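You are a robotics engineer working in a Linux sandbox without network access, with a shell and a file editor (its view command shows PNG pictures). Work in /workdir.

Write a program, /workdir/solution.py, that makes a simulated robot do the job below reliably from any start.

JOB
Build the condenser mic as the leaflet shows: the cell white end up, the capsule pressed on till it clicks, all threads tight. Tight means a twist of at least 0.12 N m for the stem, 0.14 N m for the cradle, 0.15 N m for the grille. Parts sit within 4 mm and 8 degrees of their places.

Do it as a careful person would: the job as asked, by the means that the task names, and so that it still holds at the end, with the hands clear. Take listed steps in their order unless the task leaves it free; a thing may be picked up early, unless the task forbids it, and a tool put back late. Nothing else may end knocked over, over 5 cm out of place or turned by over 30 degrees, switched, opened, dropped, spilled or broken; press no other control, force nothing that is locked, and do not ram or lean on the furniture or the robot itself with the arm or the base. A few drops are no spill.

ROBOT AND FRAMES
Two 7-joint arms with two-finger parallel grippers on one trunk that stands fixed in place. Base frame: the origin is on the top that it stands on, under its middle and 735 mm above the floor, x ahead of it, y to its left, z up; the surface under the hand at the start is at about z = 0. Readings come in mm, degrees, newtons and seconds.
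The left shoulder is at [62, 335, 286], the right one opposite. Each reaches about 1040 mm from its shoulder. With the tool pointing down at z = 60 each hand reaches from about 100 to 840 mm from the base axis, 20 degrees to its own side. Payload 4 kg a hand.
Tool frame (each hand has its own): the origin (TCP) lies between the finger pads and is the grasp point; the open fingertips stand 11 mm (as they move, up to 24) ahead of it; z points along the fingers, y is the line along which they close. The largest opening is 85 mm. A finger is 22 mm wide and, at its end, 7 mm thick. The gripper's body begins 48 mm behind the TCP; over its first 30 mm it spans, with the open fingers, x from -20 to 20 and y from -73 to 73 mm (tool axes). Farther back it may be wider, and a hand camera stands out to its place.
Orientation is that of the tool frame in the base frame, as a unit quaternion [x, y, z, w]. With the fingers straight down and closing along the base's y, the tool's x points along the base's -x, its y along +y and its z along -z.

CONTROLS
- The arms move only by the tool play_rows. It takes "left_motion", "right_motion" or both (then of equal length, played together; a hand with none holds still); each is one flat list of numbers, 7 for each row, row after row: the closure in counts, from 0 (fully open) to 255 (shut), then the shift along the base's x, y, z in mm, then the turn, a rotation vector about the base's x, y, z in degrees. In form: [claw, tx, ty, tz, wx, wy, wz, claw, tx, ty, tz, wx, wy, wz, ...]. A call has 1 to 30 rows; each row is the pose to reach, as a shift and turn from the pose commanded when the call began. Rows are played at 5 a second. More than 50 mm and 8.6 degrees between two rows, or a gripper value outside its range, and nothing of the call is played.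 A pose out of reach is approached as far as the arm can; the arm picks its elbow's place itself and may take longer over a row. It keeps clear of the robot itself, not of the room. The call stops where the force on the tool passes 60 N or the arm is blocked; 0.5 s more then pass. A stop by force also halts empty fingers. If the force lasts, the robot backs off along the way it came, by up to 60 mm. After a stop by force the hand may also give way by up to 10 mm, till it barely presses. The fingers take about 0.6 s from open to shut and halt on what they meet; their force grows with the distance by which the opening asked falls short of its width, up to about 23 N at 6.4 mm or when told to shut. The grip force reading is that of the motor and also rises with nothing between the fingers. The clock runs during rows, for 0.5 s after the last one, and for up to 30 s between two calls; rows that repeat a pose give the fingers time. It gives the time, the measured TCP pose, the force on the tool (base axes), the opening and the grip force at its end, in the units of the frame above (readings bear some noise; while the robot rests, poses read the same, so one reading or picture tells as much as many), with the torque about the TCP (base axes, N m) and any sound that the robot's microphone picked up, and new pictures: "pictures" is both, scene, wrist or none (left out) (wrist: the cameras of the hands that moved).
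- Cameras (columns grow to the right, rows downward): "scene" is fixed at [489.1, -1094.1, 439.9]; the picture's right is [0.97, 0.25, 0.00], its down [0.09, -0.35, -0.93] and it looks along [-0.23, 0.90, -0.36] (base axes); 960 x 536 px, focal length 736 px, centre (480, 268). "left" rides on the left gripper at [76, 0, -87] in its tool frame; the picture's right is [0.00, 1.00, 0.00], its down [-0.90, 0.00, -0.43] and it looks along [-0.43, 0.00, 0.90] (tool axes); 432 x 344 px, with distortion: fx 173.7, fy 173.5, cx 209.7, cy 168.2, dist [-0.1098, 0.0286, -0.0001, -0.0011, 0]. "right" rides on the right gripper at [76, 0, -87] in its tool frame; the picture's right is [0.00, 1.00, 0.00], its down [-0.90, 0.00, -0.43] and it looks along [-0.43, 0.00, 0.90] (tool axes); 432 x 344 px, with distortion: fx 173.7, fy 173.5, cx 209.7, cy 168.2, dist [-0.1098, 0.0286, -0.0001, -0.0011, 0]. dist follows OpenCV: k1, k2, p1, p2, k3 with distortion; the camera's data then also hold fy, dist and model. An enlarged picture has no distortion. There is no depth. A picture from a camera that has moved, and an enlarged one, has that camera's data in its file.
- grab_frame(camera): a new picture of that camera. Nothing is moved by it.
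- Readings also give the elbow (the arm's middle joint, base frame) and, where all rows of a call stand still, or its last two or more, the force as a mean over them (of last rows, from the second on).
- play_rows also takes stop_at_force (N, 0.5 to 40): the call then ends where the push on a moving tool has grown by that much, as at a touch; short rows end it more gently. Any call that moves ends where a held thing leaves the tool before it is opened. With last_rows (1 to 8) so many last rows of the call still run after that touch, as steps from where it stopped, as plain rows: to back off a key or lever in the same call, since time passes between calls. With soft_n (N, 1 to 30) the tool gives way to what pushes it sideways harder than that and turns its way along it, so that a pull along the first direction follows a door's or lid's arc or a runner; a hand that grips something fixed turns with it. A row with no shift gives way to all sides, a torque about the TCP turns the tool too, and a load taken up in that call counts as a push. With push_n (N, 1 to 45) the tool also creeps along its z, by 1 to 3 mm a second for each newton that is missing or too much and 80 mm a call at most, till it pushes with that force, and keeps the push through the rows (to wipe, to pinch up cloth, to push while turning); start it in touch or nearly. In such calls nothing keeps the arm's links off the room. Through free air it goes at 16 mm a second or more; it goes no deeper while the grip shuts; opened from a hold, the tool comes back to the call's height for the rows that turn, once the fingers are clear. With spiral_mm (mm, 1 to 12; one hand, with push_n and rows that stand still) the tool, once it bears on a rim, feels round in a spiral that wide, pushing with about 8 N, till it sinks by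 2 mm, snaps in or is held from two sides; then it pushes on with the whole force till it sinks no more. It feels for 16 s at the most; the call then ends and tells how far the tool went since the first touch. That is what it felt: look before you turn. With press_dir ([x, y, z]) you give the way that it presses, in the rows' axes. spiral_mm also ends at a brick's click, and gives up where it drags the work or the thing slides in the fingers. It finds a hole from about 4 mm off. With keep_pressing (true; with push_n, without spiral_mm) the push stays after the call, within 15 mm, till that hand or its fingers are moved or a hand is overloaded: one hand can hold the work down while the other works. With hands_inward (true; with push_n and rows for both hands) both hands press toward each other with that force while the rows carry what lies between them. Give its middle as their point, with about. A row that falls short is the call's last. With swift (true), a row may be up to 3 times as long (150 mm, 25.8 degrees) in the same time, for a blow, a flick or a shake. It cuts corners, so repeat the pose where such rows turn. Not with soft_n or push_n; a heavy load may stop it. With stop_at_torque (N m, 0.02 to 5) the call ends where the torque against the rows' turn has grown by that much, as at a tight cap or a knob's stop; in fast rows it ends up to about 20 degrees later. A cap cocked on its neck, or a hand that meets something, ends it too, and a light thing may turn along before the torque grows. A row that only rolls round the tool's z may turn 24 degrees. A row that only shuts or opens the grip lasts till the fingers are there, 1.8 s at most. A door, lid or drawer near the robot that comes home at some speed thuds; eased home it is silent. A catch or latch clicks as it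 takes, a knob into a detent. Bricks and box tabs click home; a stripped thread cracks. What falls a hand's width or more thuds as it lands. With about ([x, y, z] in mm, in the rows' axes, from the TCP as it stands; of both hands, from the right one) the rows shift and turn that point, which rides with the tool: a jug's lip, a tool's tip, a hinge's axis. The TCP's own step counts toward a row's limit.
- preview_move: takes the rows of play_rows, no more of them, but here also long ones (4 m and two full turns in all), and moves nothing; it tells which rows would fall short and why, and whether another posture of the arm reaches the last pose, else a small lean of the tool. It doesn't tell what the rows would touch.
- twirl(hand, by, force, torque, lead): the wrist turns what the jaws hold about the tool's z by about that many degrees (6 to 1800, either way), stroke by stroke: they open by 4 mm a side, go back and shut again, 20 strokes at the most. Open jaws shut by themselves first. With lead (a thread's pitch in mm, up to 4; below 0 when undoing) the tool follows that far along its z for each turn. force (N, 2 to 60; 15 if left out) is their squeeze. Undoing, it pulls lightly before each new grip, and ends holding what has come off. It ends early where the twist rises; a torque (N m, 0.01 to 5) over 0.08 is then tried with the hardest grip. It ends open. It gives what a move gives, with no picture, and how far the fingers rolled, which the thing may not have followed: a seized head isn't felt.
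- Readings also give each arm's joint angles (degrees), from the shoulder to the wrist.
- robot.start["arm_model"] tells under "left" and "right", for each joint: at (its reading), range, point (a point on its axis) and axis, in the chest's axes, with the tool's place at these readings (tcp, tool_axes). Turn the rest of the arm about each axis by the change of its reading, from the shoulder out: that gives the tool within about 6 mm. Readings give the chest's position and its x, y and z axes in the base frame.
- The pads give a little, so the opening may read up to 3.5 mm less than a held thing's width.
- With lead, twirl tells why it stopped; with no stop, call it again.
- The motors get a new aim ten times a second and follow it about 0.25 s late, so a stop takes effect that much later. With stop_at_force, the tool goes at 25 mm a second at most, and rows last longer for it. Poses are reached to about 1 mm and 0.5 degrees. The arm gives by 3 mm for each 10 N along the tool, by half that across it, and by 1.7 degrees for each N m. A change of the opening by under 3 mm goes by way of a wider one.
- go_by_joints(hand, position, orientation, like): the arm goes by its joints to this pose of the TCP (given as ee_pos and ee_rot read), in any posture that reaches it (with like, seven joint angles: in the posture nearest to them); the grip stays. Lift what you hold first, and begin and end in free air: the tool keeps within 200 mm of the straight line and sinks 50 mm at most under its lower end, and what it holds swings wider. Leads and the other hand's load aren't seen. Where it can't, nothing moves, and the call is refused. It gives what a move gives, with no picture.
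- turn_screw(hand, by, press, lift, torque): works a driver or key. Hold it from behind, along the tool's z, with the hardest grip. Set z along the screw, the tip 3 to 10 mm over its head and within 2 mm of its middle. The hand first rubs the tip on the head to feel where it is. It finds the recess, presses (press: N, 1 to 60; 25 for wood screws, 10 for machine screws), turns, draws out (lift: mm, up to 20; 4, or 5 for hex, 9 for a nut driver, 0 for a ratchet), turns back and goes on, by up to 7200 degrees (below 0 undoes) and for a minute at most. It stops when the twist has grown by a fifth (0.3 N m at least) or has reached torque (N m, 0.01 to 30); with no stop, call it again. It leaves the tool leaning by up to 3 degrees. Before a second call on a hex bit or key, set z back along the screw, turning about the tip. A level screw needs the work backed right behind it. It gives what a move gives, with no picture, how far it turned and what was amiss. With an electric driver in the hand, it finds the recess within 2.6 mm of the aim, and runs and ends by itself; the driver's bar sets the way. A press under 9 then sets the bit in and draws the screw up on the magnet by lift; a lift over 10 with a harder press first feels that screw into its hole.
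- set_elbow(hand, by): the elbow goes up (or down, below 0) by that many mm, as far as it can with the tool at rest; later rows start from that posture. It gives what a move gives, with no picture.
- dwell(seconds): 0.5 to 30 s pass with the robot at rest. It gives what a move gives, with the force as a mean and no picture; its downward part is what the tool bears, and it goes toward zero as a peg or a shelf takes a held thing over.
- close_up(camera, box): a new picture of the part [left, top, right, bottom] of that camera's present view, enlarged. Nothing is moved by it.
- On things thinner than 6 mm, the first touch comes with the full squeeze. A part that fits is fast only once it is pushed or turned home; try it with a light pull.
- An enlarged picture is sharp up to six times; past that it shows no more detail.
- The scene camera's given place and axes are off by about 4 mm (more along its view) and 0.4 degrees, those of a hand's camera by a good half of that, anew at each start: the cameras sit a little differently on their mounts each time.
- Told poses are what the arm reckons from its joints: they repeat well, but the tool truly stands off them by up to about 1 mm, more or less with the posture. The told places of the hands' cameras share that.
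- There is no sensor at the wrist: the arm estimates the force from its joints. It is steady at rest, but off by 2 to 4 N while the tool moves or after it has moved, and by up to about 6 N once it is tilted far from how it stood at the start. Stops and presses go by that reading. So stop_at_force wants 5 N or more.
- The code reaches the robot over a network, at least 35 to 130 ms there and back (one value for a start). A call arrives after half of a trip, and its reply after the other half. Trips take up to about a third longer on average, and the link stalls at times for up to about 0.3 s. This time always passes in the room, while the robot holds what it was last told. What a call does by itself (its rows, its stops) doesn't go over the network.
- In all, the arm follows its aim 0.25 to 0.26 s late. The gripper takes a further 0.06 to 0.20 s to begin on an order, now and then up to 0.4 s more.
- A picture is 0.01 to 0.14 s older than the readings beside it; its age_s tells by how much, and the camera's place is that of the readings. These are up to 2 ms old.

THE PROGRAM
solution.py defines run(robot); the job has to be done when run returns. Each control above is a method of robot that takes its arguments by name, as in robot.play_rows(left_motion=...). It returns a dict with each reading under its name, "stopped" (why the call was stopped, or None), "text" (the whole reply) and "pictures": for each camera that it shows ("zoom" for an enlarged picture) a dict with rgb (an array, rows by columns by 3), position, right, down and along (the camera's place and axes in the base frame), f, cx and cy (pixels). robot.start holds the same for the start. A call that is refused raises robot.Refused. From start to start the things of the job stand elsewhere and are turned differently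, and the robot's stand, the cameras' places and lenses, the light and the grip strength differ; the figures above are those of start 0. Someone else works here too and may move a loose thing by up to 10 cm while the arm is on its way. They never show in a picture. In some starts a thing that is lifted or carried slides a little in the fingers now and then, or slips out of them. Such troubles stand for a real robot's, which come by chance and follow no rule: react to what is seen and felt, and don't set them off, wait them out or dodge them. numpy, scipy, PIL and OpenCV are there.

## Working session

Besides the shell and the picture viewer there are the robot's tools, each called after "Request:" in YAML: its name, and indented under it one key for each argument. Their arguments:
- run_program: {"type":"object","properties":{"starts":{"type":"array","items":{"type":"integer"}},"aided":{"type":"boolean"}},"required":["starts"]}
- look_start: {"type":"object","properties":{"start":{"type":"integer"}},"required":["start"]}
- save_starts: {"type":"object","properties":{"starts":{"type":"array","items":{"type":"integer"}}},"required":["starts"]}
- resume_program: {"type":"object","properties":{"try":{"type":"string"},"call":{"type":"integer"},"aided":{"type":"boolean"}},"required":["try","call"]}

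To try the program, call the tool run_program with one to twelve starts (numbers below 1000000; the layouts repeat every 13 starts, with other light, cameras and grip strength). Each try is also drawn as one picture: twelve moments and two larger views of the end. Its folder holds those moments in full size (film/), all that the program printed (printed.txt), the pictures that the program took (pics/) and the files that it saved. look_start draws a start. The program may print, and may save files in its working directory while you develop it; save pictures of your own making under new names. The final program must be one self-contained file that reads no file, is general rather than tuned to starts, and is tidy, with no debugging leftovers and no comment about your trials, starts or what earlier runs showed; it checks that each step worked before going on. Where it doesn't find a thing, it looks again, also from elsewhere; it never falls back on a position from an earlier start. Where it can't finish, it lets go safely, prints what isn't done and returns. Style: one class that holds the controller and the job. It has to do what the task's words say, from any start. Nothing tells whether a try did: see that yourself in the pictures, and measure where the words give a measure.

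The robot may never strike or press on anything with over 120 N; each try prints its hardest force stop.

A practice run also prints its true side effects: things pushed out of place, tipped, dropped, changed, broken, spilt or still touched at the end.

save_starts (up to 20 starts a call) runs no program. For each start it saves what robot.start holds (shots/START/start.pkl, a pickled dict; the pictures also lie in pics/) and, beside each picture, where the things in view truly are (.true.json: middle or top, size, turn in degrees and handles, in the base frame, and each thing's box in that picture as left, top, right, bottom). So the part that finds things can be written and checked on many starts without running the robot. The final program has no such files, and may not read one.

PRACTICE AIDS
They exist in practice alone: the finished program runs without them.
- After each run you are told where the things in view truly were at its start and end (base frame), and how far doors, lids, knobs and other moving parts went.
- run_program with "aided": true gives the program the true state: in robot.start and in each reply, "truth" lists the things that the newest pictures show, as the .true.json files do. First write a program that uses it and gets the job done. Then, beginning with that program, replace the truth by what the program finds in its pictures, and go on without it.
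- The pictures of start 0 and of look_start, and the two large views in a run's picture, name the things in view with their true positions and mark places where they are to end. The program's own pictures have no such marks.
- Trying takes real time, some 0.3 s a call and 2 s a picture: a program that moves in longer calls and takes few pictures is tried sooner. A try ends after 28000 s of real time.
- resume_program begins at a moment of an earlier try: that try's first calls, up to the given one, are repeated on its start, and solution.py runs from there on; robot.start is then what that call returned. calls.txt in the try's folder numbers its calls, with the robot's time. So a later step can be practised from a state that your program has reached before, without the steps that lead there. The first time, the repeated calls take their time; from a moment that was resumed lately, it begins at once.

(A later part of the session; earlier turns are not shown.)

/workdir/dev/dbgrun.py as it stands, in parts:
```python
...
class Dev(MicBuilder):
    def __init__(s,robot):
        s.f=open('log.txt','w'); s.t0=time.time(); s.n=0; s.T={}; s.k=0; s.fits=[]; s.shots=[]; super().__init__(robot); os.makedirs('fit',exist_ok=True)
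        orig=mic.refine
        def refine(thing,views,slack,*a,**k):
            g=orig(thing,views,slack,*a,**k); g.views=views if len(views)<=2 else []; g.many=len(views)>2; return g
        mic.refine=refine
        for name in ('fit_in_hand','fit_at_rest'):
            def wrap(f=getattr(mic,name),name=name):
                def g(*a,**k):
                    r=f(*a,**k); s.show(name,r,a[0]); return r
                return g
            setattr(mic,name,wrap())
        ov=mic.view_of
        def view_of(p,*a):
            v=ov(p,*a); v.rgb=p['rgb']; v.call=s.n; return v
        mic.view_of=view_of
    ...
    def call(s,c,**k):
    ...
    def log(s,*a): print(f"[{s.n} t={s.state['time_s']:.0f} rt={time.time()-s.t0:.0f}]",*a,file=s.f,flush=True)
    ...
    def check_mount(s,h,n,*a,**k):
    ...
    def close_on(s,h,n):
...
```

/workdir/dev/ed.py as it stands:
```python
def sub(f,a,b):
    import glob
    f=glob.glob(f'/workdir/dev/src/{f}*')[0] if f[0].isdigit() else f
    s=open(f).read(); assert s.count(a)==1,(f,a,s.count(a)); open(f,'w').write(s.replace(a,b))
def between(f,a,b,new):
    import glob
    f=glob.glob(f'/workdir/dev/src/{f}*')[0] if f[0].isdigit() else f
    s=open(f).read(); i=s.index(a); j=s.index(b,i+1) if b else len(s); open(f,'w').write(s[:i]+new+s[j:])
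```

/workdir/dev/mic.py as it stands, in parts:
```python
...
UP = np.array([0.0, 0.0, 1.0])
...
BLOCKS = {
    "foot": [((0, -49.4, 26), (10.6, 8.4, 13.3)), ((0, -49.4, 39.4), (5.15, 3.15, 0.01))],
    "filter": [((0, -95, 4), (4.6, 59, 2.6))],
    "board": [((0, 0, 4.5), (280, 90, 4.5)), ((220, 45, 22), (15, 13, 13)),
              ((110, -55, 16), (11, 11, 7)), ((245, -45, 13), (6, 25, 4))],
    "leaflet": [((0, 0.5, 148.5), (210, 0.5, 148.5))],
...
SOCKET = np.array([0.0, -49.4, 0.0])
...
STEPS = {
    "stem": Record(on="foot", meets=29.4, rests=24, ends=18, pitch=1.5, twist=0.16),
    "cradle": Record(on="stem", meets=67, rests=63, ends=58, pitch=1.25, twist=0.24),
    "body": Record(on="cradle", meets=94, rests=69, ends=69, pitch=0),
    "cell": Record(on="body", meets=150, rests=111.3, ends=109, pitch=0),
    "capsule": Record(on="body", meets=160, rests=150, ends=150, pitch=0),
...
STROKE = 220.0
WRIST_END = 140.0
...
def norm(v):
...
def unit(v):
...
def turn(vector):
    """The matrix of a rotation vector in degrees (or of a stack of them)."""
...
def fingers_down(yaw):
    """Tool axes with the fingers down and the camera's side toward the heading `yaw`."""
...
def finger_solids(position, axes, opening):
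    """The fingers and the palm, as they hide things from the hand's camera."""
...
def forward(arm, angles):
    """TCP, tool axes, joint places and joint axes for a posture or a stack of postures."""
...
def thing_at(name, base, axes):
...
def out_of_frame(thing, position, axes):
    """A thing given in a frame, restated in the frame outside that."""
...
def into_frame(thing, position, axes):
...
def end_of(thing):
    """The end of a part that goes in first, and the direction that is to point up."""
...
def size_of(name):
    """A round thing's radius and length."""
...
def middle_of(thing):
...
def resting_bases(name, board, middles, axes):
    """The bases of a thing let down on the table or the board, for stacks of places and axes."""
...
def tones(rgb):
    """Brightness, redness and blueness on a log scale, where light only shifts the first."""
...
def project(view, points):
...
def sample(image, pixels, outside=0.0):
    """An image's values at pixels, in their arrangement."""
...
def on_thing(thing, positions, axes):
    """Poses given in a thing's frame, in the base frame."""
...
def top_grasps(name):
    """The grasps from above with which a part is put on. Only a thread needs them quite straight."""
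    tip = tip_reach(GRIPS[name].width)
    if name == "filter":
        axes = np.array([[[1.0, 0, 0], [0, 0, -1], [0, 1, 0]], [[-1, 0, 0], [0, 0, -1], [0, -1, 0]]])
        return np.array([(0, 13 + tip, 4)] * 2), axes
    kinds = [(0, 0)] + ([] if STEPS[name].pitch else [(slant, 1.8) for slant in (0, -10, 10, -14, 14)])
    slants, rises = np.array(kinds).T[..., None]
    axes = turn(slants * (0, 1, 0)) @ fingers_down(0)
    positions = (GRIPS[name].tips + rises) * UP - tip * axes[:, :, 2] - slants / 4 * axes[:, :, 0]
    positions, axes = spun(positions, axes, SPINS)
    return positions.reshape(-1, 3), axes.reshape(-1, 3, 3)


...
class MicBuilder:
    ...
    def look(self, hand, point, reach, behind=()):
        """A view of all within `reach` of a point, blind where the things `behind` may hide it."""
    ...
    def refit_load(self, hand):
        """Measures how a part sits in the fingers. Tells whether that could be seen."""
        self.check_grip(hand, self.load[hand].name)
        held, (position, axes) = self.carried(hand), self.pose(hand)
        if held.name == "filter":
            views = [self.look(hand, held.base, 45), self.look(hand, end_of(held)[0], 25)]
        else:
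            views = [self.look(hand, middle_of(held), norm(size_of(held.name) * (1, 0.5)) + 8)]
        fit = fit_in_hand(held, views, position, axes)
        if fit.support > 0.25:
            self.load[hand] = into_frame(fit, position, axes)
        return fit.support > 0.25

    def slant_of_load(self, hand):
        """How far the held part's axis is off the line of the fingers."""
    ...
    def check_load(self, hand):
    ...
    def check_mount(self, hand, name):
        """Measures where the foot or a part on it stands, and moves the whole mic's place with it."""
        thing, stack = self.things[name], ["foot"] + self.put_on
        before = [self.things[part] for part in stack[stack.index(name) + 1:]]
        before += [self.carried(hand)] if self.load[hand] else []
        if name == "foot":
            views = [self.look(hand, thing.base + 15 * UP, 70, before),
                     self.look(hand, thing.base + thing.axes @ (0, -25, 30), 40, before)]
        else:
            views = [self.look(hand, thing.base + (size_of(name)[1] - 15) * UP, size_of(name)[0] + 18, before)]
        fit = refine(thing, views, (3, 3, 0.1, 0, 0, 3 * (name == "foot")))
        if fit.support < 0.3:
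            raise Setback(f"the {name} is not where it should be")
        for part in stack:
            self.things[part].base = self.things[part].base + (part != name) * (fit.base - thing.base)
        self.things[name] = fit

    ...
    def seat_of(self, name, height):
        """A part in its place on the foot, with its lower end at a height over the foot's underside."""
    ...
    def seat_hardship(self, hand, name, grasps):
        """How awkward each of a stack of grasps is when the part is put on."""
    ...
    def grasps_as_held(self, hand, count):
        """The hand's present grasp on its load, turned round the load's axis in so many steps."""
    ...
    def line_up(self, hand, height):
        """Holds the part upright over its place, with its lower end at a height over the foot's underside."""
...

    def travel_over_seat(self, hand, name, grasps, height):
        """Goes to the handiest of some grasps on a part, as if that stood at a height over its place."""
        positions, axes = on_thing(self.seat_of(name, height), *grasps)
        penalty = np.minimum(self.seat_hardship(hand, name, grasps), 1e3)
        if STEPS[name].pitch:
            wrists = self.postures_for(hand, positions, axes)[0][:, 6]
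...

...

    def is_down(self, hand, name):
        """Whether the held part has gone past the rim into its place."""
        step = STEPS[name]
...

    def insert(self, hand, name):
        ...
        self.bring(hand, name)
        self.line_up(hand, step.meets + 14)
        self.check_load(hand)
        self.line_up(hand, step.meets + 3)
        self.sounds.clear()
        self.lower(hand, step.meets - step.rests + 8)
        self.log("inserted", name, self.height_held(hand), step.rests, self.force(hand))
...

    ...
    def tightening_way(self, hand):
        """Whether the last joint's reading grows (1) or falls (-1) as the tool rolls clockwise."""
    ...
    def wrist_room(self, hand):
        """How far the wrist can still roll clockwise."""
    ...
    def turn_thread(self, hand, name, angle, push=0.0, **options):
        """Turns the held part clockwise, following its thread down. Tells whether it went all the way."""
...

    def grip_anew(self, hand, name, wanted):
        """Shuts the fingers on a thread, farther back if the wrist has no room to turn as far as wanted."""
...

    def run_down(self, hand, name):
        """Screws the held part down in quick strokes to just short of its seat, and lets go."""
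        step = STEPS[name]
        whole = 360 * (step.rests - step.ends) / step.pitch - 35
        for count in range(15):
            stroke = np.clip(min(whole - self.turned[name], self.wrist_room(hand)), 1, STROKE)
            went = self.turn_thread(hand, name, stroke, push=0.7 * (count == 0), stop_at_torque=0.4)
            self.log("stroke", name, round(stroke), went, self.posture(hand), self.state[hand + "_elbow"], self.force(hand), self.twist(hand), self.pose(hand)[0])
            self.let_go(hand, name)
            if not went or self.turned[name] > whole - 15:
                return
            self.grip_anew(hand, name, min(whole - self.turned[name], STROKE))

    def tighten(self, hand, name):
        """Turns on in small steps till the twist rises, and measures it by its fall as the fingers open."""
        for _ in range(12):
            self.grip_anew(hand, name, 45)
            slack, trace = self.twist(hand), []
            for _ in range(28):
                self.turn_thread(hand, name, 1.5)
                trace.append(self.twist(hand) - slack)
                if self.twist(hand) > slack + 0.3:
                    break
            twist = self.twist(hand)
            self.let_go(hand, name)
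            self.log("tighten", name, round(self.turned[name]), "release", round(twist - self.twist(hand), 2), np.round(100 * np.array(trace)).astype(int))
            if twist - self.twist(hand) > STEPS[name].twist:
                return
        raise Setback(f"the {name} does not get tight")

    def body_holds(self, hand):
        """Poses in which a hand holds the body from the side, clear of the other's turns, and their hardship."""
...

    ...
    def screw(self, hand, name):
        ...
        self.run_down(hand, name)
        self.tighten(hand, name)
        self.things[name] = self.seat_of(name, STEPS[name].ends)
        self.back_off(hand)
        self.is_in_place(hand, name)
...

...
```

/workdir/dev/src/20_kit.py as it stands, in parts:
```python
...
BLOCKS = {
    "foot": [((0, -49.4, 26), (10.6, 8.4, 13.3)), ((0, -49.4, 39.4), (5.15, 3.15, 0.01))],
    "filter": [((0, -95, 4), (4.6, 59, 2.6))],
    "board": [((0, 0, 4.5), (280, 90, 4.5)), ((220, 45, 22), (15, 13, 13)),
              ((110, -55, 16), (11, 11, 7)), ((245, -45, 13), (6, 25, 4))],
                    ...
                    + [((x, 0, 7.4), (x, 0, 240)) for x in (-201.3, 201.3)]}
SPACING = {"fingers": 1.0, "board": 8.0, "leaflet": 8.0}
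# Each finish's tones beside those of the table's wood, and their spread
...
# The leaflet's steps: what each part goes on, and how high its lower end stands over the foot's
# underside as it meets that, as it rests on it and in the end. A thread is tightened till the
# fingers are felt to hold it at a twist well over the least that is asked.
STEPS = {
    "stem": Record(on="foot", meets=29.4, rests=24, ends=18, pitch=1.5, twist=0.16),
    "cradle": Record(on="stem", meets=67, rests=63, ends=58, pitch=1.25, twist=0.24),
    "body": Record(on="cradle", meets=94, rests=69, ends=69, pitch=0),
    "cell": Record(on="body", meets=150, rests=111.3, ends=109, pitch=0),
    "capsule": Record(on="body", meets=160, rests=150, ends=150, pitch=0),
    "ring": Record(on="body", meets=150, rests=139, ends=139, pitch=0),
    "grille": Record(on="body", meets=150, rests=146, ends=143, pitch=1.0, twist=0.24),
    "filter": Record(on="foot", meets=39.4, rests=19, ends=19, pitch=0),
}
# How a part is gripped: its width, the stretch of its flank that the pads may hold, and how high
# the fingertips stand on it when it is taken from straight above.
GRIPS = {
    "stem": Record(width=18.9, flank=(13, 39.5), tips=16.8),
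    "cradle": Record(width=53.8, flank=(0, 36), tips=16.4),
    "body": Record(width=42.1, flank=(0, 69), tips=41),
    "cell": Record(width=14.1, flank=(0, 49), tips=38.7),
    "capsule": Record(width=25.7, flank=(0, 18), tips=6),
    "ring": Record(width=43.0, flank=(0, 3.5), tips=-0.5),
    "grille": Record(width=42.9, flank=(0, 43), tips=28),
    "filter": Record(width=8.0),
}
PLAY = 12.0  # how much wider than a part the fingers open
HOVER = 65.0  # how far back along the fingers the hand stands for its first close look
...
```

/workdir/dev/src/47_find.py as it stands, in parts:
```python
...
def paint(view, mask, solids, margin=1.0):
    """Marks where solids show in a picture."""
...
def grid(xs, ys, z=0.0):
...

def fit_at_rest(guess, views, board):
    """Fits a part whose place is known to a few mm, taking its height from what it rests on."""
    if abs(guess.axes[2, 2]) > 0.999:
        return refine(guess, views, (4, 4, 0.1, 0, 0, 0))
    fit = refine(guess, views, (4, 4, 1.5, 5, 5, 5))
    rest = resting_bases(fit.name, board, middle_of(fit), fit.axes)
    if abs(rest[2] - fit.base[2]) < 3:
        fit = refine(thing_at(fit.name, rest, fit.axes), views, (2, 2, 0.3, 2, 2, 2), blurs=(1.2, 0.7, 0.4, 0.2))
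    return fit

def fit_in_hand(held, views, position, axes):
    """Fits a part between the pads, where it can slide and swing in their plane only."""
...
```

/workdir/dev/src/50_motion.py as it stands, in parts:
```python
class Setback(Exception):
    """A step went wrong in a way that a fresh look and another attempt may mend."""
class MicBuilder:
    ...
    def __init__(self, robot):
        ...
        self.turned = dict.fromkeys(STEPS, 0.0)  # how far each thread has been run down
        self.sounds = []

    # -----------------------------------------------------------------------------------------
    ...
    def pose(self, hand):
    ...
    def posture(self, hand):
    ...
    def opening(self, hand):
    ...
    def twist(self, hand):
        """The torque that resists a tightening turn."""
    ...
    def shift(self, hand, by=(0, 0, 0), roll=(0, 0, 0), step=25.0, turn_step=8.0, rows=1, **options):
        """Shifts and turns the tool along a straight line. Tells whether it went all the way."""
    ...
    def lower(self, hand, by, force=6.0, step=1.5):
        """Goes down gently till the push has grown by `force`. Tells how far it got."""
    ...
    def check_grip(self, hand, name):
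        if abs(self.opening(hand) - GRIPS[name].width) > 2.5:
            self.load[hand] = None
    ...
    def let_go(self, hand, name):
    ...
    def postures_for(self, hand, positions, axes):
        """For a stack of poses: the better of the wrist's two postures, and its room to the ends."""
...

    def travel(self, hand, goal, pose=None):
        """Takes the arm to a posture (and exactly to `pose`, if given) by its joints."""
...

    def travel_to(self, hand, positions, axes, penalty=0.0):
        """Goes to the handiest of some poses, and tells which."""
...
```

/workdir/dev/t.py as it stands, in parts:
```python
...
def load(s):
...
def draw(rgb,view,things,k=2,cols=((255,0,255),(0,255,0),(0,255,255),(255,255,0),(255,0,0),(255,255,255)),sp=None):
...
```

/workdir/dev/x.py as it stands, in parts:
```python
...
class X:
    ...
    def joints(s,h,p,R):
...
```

```bash
cd /workdir/dev
cat > e1.py <<'E'
from ed import *
# kit
sub('20','pitch=1.5, twist=0.16),','pitch=1.5, creep=8.0, twist=0.15),')
sub('20','pitch=1.25, twist=0.24),','pitch=1.25, creep=1.5, twist=0.3),')
sub('20','pitch=1.0, twist=0.24),','pitch=1.0, creep=1.5, twist=0.3),')
sub('20','''A thread is tightened till the
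# fingers are felt to hold it at a twist well over the least that is asked.''','''A thread is tightened in steps
# of `creep` till it lastingly takes `twist`; the fingers slip on the thin stem soon above that.''')
sub('20','rests=111.3, ends=109','rests=116, ends=109')
sub('20','meets=150, rests=139, ends=139','meets=150, rests=143, ends=139')
sub('20','rests=19, ends=19','rests=14.5, ends=14.5')
between('20','# How a part is gripped','PLAY =','''# How a part is gripped: its width, the stretch of its flank that the pads may hold, and how high
# the fingertips stand on it when it is taken from above: at best, and where there is less room.
GRIPS = {
    "stem": Record(width=18.9, flank=(13, 39.5), tips=(16.8,)),
    "cradle": Record(width=53.8, flank=(0, 36), tips=(16.4,)),
    "body": Record(width=42.1, flank=(0, 69), tips=(41, 43)),
    "cell": Record(width=14.1, flank=(0, 49), tips=(34, 37)),
    "capsule": Record(width=25.7, flank=(0, 18), tips=(3.5, 6.5)),
    "ring": Record(width=43.0, flank=(0, 3.5), tips=(-4, 1.3)),
    "grille": Record(width=42.9, flank=(0, 43), tips=(28,)),
    "filter": Record(width=8.0),
}
''')
between('48','    kinds = ','    positions, axes = spun','''    deep, *shallow = GRIPS[name].tips
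    kinds = [(0, deep)] + list(itertools.product((0, -10, 10, -14, 14), shallow))
    slants, heights = np.array(kinds).T[..., None]
    axes = turn(slants * (0, 1, 0)) @ fingers_down(0)
    positions = heights * UP - tip * axes[:, :, 2] - slants / 4 * axes[:, :, 0]
''')
sub('20','''    "foot": [((0, -49.4, 26), (10.6, 8.4, 13.3)), ((0, -49.4, 39.4), (5.15, 3.15, 0.01))],
''','''    "foot": [((0, -49.4, 26), (10.6, 8.4, 13.3)), ((0, -49.4, 39.4), (5.15, 3.15, 0.01))],
    "socket": [((0, -49.4, 39.3), (10.6, 8.4, 0.01)), ((0, -49.4, 39.4), (5.15, 3.15, 0.01))],
''')
sub('20','SPACING = {"fingers": 1.0,','SPACING = {"fingers": 1.0, "socket": 1.0,')
# fits
between('47','def fit_at_rest','def fit_in_hand','''def fit_at_rest(guess, views, board):
    """Fits a part whose place is known to a few mm. One view doesn't tell its height or its lean."""
    rest = resting_bases(guess.name, board, middle_of(guess), guess.axes)
    start = thing_at(guess.name, rest if abs(rest[2] - guess.base[2]) < 3.5 else guess.base, guess.axes)
    return refine(start, views, (4, 4, 0.05, 0, 0, 4 * (abs(guess.axes[2, 2]) < 0.999)))


''')
open('src/47_find.py','a').write('''def fit_filter_in_hand(held, views, position, axes):
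    """Fits the pop filter, which the camera sees edge-on, by where its dark shape ends."""
    def rise_at(points, outward, spread):
        """How much brighter it is just outside of points in the tool frame than just inside."""
        across = points[:, None, None] + np.outer(spread, (0, 1, 0))[:, None]
        steps = outward[:, None, None] * np.array([0.25, 0.5, 0.9, 1.4])[:, None]
        outside, inside = (np.fmax.reduce([
            sample(np.exp(view.tones[..., 0]), project(view, position + (across + side * steps) @ axes.T), np.nan)
            for view in views]) for side in (1, -1))
        return np.nan_to_num(outside - inside).mean((1, 2))

    local, eye = into_frame(held, position, axes), (views[0].eye - position) @ axes
    middle, radius = middle_of(local), size_of("filter")[0]
    slides = grid(np.arange(-6, 6, 0.15), np.arange(-5, 25, 0.25)).reshape(-1, 3)[:, (0, 2, 1)]
    back = (eye - middle - slides) * (1, 0, 1)
    slant = np.degrees(np.arccos(radius / norm(back)))[:, None]
    rims = [np.einsum("nij,nj->ni", turn(side * slant * (0, 1, 0)), unit(back)) for side in (-1, 1)]
    rises = sum(rise_at(middle + slides + radius * rim, rim, (-2.7, 2.7)) for rim in rims)
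    centre = middle + slides[np.argmax(rises - 0.5 * np.abs(slides[:, 0]) - 0.1 * np.abs(slides[:, 2]))]
    swings = turn(np.arange(-8, 8, 0.04)[:, None] * (0, 1, 0))
    corners = centre + swings @ (end_of(local)[0] - middle + (BLOCKS["filter"][0][1][0], 0, 0))
    rises = rise_at(corners, unit(np.cross(corners - eye, (0, 1, 0))), (-1.2, 0, 1.2))
    swing = swings[rises.argmax()]
    found = out_of_frame(thing_at("filter", centre + swing @ (local.base - middle), swing @ local.axes),
                         position, axes)
    fit = refine(found, views, np.kron(np.eye(2), axes.T) * np.array([0, 0.3, 0, 0.4, 0, 0.2])[:, None],
                 (1, 0.6, 0.4, 0.2, 0.2), pivot=position + 12 * axes[:, 2])
    fit.support *= rises.max() > 8
    return fit


def is_white_end_up(cell, view):
    """Whether the cell's flank is greener at its lower end than at its upper end."""
    side = unit(np.cross(np.cross(cell.axes[:, 2], view.eye - cell.base), cell.axes[:, 2]))
    spots = cell.base + 7 * side + np.array([[5, 7, 9, 11], [40, 42, 44, 46]])[..., None] * cell.axes[:, 2]
    low, high = np.median(sample(view.tones[..., 1], project(view, spots)), 1)
    return low < high


''')
sub('60','''        if held.name == "filter":
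            views = [self.look(hand, held.base, 45), self.look(hand, end_of(held)[0], 25)]
        else:
            views = [self.look(hand, middle_of(held), norm(size_of(held.name) * (1, 0.5)) + 8)]
        fit = fit_in_hand(held, views, position, axes)
''','''        if held.name == "filter":
            views = [self.look(hand, held.base, 48), self.look(hand, end_of(held)[0], 25)]
            fit = fit_filter_in_hand(held, views, position, axes)
        else:
            views = [self.look(hand, middle_of(held), norm(size_of(held.name) * (1, 0.5)) + 12)]
            fit = fit_in_hand(held, views, position, axes)
        if held.name == "cell" and not is_white_end_up(fit, views[0]):
            self.log("FLIPPED")
            fit.base, fit.axes = 2 * middle_of(fit) - fit.base, fit.axes * (1, -1, -1)
''')
sub('60','''        if fit.support < 0.3:
            raise Setback(f"the {name} is not where it should be")
''','''        if fit.support < 0.25:
            raise Setback(f"the {name} is not where it should be")
        if name == "foot" and self.put_on:
            socket = refine(thing_at("socket", fit.base, fit.axes), views[1:], (1, 1, 0, 0, 0, 0), (0.7, 0.4, 0.2))
            self.log("socket", (socket.base - fit.base) @ fit.axes, socket.support)
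            fit.base = socket.base
''')
sub('60','self.look(hand, thing.base + thing.axes @ (0, -25, 30), 40, before)]','self.look(hand, thing.base + 30 * UP + bool(self.put_on) * thing.axes @ SOCKET, 30, before)]')
sub('50','''        if abs(self.opening(hand) - GRIPS[name].width) > 2.5:''','''        if not -3.6 < self.opening(hand) - GRIPS[name].width < 2:''')
between('50','    def travel(self','    def travel_to','''    def swing(self, hand, start, end, pose=None, splits=2):
        """One straight run of the joints, taken in halves where the robot refuses the whole."""
        position, axes = pose or forward(self.arms[hand], end)[:2]
        try:
            reply = self.call("go_by_joints", hand=hand, position=position.tolist(), like=end.tolist(),
                              orientation=Rotation.from_matrix(axes).as_quat().tolist())
        except Setback:
            self.log("refused", hand, start.round(), end.round(), self.posture(hand).round())
            if not splits:
                raise
            self.swing(hand, start, (start + end) / 2, None, splits - 1)
            return self.swing(hand, (start + end) / 2, end, pose, splits - 1)
        self.aim[hand] = self.pose(hand) if reply["stopped"] else (position, axes)
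        if self.load[hand]:
            self.check_grip(hand, self.load[hand].name)
        if reply["stopped"]:
            raise Setback(f"the {hand} arm was stopped on its way")

    def travel(self, hand, goal, pose=None):
        """Takes the arm to a posture (and exactly to `pose`, if given) by its joints."""
        route = self.route(hand, goal)
        stops = [route[0]]
        for a, b in zip(route, route[1:]):
            track = forward(self.arms[hand], np.linspace(a, b, 9))[0]
            off_line = track - np.linspace(track[0], track[-1], 9)
            bulge = max(norm(off_line).max() / 100, (track[[0, -1], 2].min() - track[:, 2].min()) / 20)
            stops += list(np.linspace(a, b, int(np.ceil(np.sqrt(max(bulge, 1)))) + 1)[1:])
        for start, end in zip(stops, stops[1:]):
            self.swing(hand, start, end, pose if end is stops[-1] else None)

''')
sub('50','''        self.sounds = []
''','''        self.idle_twists = {name: [] for name in STEPS}  # the readings while each ran freely
        self.sounds = []
''')
between('80','    def travel_over_seat','    def is_down','''    def travel_over_seat(self, hand, name, grasps, height, aside=0.0):
        """Goes to the handiest of some grasps on a part, as if that stood at a height over its place."""
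        positions, axes = on_thing(self.seat_of(name, height), *grasps)
        penalty = np.minimum(self.seat_hardship(hand, name, grasps), 1e3)
        if STEPS[name].pitch:
            wrists = self.postures_for(hand, positions, axes)[0][:, 6]
            penalty += 0.3 * np.abs(self.tightening_way(hand) * wrists + STROKE / 2)
        return self.travel_to(hand, positions + aside, axes, penalty)

    def bring(self, hand, name):
        """Carries the held part over its place and measures both.

        The filter's dark tip only shows against the board, so that is measured beside the foot.
        """
        step = STEPS[name]
        if name == "filter":
            aside = 0.6 * self.things["foot"].axes @ SOCKET
            self.travel_over_seat(hand, name, self.grasps_as_held(hand, 1), step.meets + 14, aside)
        else:
            self.travel_over_seat(hand, name, self.grasps_as_held(hand, 24), step.meets + 45)
        self.check_load(hand)
        self.check_mount(hand, step.on)
        self.line_up(hand, step.meets + 14)
        if name != "filter":
            self.check_load(hand)

''')
sub('80','''        self.line_up(hand, step.meets + 14)
        self.check_load(hand)
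        self.line_up(hand, step.meets + 3)
''','''        self.line_up(hand, step.meets + 3)
''')
sub('80','self.lower(hand, step.meets - step.rests + 8)','self.lower(hand, step.meets - step.rests + 9)')
between('80','    def run_down','    def body_holds','''    def run_down(self, hand, name):
        """Screws the held part down in quick strokes to just short of its seat."""
        step = STEPS[name]
        whole = 360 * (step.rests - step.ends) / step.pitch - 30
        for count in range(15):
            if self.turned[name] > whole - 10:
                return
            stroke = np.clip(min(whole - self.turned[name], self.wrist_room(hand)), 1, STROKE)
            if not self.turn_thread(hand, name, stroke, push=0.7 * (count == 0), stop_at_torque=0.4):
                self.log("stroke stopped", name, self.turned[name])
                return
            self.idle_twists[name].append(self.twist(hand))
            self.make_room(hand, name, np.clip(whole - self.turned[name] + 60, 0, STROKE - 30))

    def tighten(self, hand, name):
        """Turns on in small steps till the twist leaps, or stays up, far beyond the readings' scatter."""
        step, twists = STEPS[name], []
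        idle = np.mean(self.idle_twists[name] + [0.0])
        for _ in range(int(450 / step.creep)):
            self.make_room(hand, name, step.creep)
            self.turn_thread(hand, name, step.creep)
            twists.append(self.twist(hand) - idle)
            if twists[-1] > 0.43 or sum(twists[-6:]) > 6 * step.twist and len(twists) > 5:
                self.log("tighten", name, round(self.turned[name]), np.round(100 * np.array(self.idle_twists[name])).astype(int), np.round(100 * np.array(twists)).astype(int))
                return
        raise Setback(f"the {name} does not get tight")

''')
between('80','    def grip_anew','    def run_down','''    def make_room(self, hand, name, wanted):
        """Takes a new grip on a thread, farther back, unless the wrist has room to turn as far as wanted."""
        if self.wrist_room(hand) < wanted:
            back = min(WRIST_END + STROKE / 2 - self.wrist_room(hand), STROKE)
            self.let_go(hand, name)
            self.shift(hand, roll=-back * self.aim[hand][1][:, 2], turn_step=22)
            self.close_on(hand, name)

''')
sub('80','''        self.tighten(hand, name)
''','''        self.tighten(hand, name)
        self.let_go(hand, name)
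''')
sub('dbgrun.py',"for name in ('fit_in_hand','fit_at_rest'):","for name in ('fit_in_hand','fit_at_rest','fit_filter_in_hand'):")
E
python3 e1.py && ./build.sh; cat > rs.py <<'E'
"""views of an earlier run, by call"""
from t import *
def run_views(d):
    S=pickle.load(open(d+'/shots.pkl','rb')); F=sorted(glob.glob(d+'/pics/*_zoom.png'),key=lambda f:int(f.split('/')[-1].split('_')[0])); assert len(S)==len(F),(len(S),len(F))
    def get(i):
        s=S[i]; rgb=np.array(Image.open(F[i]).convert('RGB')); v=view_of(dict(rgb=rgb,f=s['f'],cx=s['centre'][0]+.5,cy=s['centre'][1]+.5),s['eye'],s['axes']); v.rgb=rgb
        paint(v,v.blind,finger_solids(*s['tool'],s['opening'])); return v
    return S,get
E
cat > tf.py <<'E'
from rs import *
ims=[]
for st in (10,9,1,0,7,8):
    S,get=run_views(f'/workdir/runs/020_start{st}'); i=[k for k,s in enumerate(S) if s['load'] and s['load'].name=='filter'][0]; s=S[i]
    held=out_of_frame(s['load'],*s['tool']); V=[get(i),get(i+1)]; t0=time.time(); g=fit_filter_in_hand(held,V,*s['tool'])
    T=s['truth']['filter']; print(st,'centre d',(middle_of(g)-middle_of(held))@s['tool'][1],'tip d',(end_of(g)[0]-end_of(held)[0])@s['tool'][1],'true err',middle_of(g)-59*end_of(g)[1]-T['centre'],T['tilt'],f'{g.support:.2f} {time.time()-t0:.1f}')
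    ims.append(np.hstack([cv2.resize(draw(v.rgb,v,[g],k=1,sp=1),(432,344)) for v in V]))
    c=[k for k,s in enumerate(S) if s['load'] and s['load'].name=='cell']
    for k in c:
        h=out_of_frame(S[k]['load'],*S[k]['tool']); v=get(k); f=thing_at('cell',2*middle_of(h)-h.base,h.axes*(1,-1,-1)); print('  cell',is_white_end_up(h,v),is_white_end_up(f,v),end='')
    print()
cv2.imwrite('/workdir/pics/a.png',cv2.resize(np.vstack([np.hstack(ims[k:k+2]) for k in (0,2,4)])[...,::-1],None,fx=.9,fy=.9))
E
export OMP_NUM_THREADS=1 OPENBLAS_NUM_THREADS=1; python3 tf.py
```

```text
10 centre d [ 5.25 -0.03 -5.  ] tip d [14.6   1.81 -5.28] true err [ 6.71 -6.25  4.69] 1 0.32 0.1
  cell True False  cell True False  cell True False
9 centre d [ 1.05 -0.18  8.25] tip d [ 9.75 -1.1   8.05] true err [ 2.95 -1.79  1.42] 1 0.45 0.2
  cell True False  cell True False  cell True False
1 centre d [-0.6   0.04 -0.5 ] tip d [14.43 -0.06 -1.19] true err [ 1.74 -2.64 -0.88] 1 0.44 0.2
  cell True False  cell True False  cell True False
0 centre d [ 4.5  -0.28 -5.  ] tip d [15.78 -1.11 -5.45] true err [ 6.09 -4.76  4.55] 0 0.29 0.2
  cell True False  cell True False  cell True False
7 centre d [ 0.75  0.07 -0.5 ] tip d [12.35  0.72 -0.95] true err [ 0.5  -3.53  1.38] 0 0.38 0.2
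  cell True False  cell True False  cell True False
8 centre d [-0.15  0.07  6.5 ] tip d [11.56  0.59  6.05] true err [ 3.09 -2.87 -0.52] 0 0.53 0.2
  cell True False  cell True False  cell True False  cell True False  cell True False
```

View /workdir/pics/a.png

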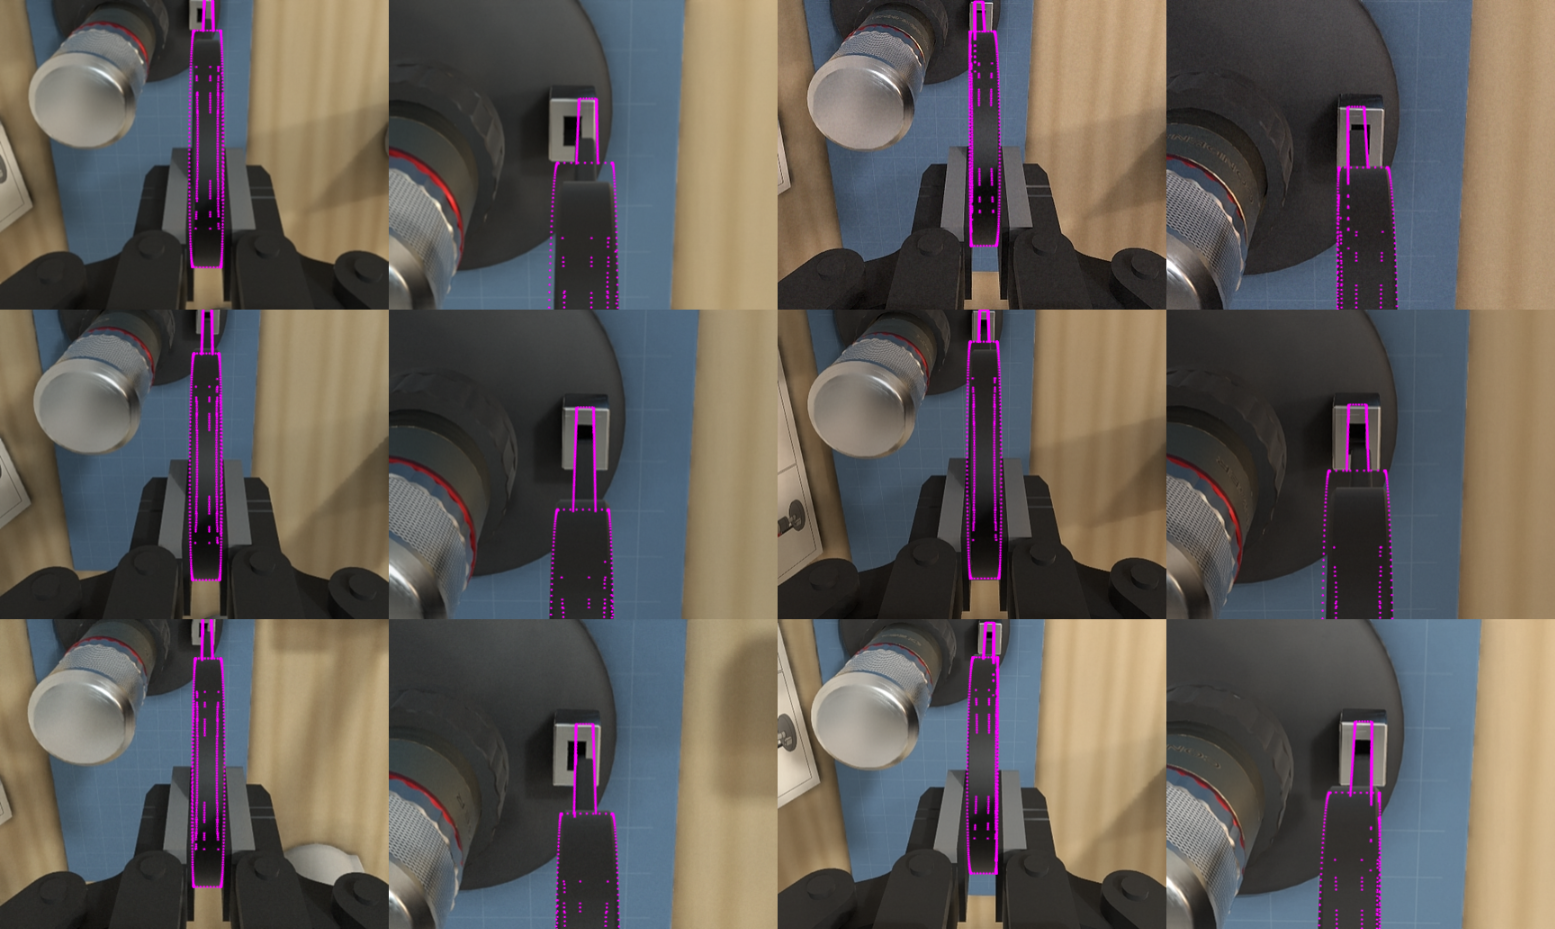

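```bash
cd /workdir/dev; ls -la . src; wc -l src/*.py; cat build.sh; cat ed.py
```

```text
.:
total 1480
drwxr-xr-x 6 agent agent    4096 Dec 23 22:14 .
drwxr-xr-x 7 agent agent    4096 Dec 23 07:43 ..
drwxr-xr-x 2 agent agent    4096 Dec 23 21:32 __pycache__
-rw-r--r-- 1 agent agent    2853 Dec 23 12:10 ba.py
-rwxr-xr-x 1 agent agent      76 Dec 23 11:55 build.sh
-rw-r--r-- 1 agent agent    2046 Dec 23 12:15 cal1.pkl
-rw-r--r-- 1 agent agent    1220 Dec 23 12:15 cal1.py
-rw-r--r-- 1 agent agent    1227 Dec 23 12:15 cal2.pkl
-rw-r--r-- 1 agent agent    1750 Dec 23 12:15 cal2.py
-rw-r--r-- 1 agent agent    1609 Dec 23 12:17 cal3.py
-rw-r--r-- 1 agent agent    1048 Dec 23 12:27 cal4.py
-rw-r--r-- 1 agent agent    4388 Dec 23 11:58 col.py
-rw-r--r-- 1 agent agent    2702 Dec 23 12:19 cstat.py
-rw-r--r-- 1 agent agent    1243 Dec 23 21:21 d7.py
-rw-r--r-- 1 agent agent     936 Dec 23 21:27 dbg.py
-rw-r--r-- 1 agent agent    4945 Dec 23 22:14 dbgrun.py
-rw-r--r-- 1 agent agent    2114 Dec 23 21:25 det.py
-rw-r--r-- 1 agent agent   12771 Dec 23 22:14 e1.py
-rw-r--r-- 1 agent agent     413 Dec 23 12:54 ed.py
-rw-r--r-- 1 agent agent     871 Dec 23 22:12 ev.py
-rw-r--r-- 1 agent agent    3622 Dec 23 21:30 fake.py
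-rw-r--r-- 1 agent agent   98904 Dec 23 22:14 mic.py
-rw-r--r-- 1 agent agent    1145 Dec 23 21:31 o1.txt
-rw-r--r-- 1 agent agent    3893 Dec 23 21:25 o2.txt
-rw-r--r-- 1 agent agent     525 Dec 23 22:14 rs.py
drwxr-xr-x 2 agent agent    4096 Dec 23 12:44 src
-rw-r--r-- 1 agent agent 1251108 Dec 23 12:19 stat.pkl
-rw-r--r-- 1 agent agent    3326 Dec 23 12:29 t.py
-rw-r--r-- 1 agent agent    1058 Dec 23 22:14 tf.py
-rw-r--r-- 1 agent agent     769 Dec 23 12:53 top.py
-rw-r--r-- 1 agent agent     334 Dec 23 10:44 v.py
drwxr-xr-x 2 agent agent    4096 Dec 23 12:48 worlds
drwxr-xr-x 2 agent agent    4096 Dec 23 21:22 worlds_old
-rw-r--r-- 1 agent agent    5826 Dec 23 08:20 x.py
-rw-r--r-- 1 agent agent     905 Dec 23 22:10 yaws.py

src:
total 128
drwxr-xr-x 2 agent agent  4096 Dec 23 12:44 .
drwxr-xr-x 6 agent agent  4096 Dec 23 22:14 ..
-rw-r--r-- 1 agent agent   995 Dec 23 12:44 10_head.py
-rw-r--r-- 1 agent agent  6415 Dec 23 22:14 20_kit.py
-rw-r--r-- 1 agent agent  8808 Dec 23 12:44 30_geometry.py
-rw-r--r-- 1 agent agent  7676 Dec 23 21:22 40_shapes.py
-rw-r--r-- 1 agent agent  4955 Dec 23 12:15 45_sight.py
-rw-r--r-- 1 agent agent 14656 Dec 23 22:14 47_find.py
-rw-r--r-- 1 agent agent  3193 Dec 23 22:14 48_grasps.py
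-rw-r--r-- 1 agent agent 16845 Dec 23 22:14 50_motion.py
-rw-r--r-- 1 agent agent 11602 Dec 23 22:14 60_look.py
-rw-r--r-- 1 agent agent 10776 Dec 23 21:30 70_handle.py
-rw-r--r-- 1 agent agent 12983 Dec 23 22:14 80_job.py
   27 src/10_head.py
  103 src/20_kit.py
  197 src/30_geometry.py
  178 src/40_shapes.py
   86 src/45_sight.py
  257 src/47_find.py
   60 src/48_grasps.py
  317 src/50_motion.py
  211 src/60_look.py
  188 src/70_handle.py
  260 src/80_job.py
 1884 total
#!/bin/bash
cd /workdir/dev; cat src/*.py > mic.py; python3 -c "import mic"
def sub(f,a,b):
    import glob
    f=glob.glob(f'/workdir/dev/src/{f}*')[0] if f[0].isdigit() else f
    s=open(f).read(); assert s.count(a)==1,(f,a,s.count(a)); open(f,'w').write(s.replace(a,b))
def between(f,a,b,new):
    import glob
    f=glob.glob(f'/workdir/dev/src/{f}*')[0] if f[0].isdigit() else f
    s=open(f).read(); i=s.index(a); j=s.index(b,i+1) if b else len(s); open(f,'w').write(s[:i]+new+s[j:])
```

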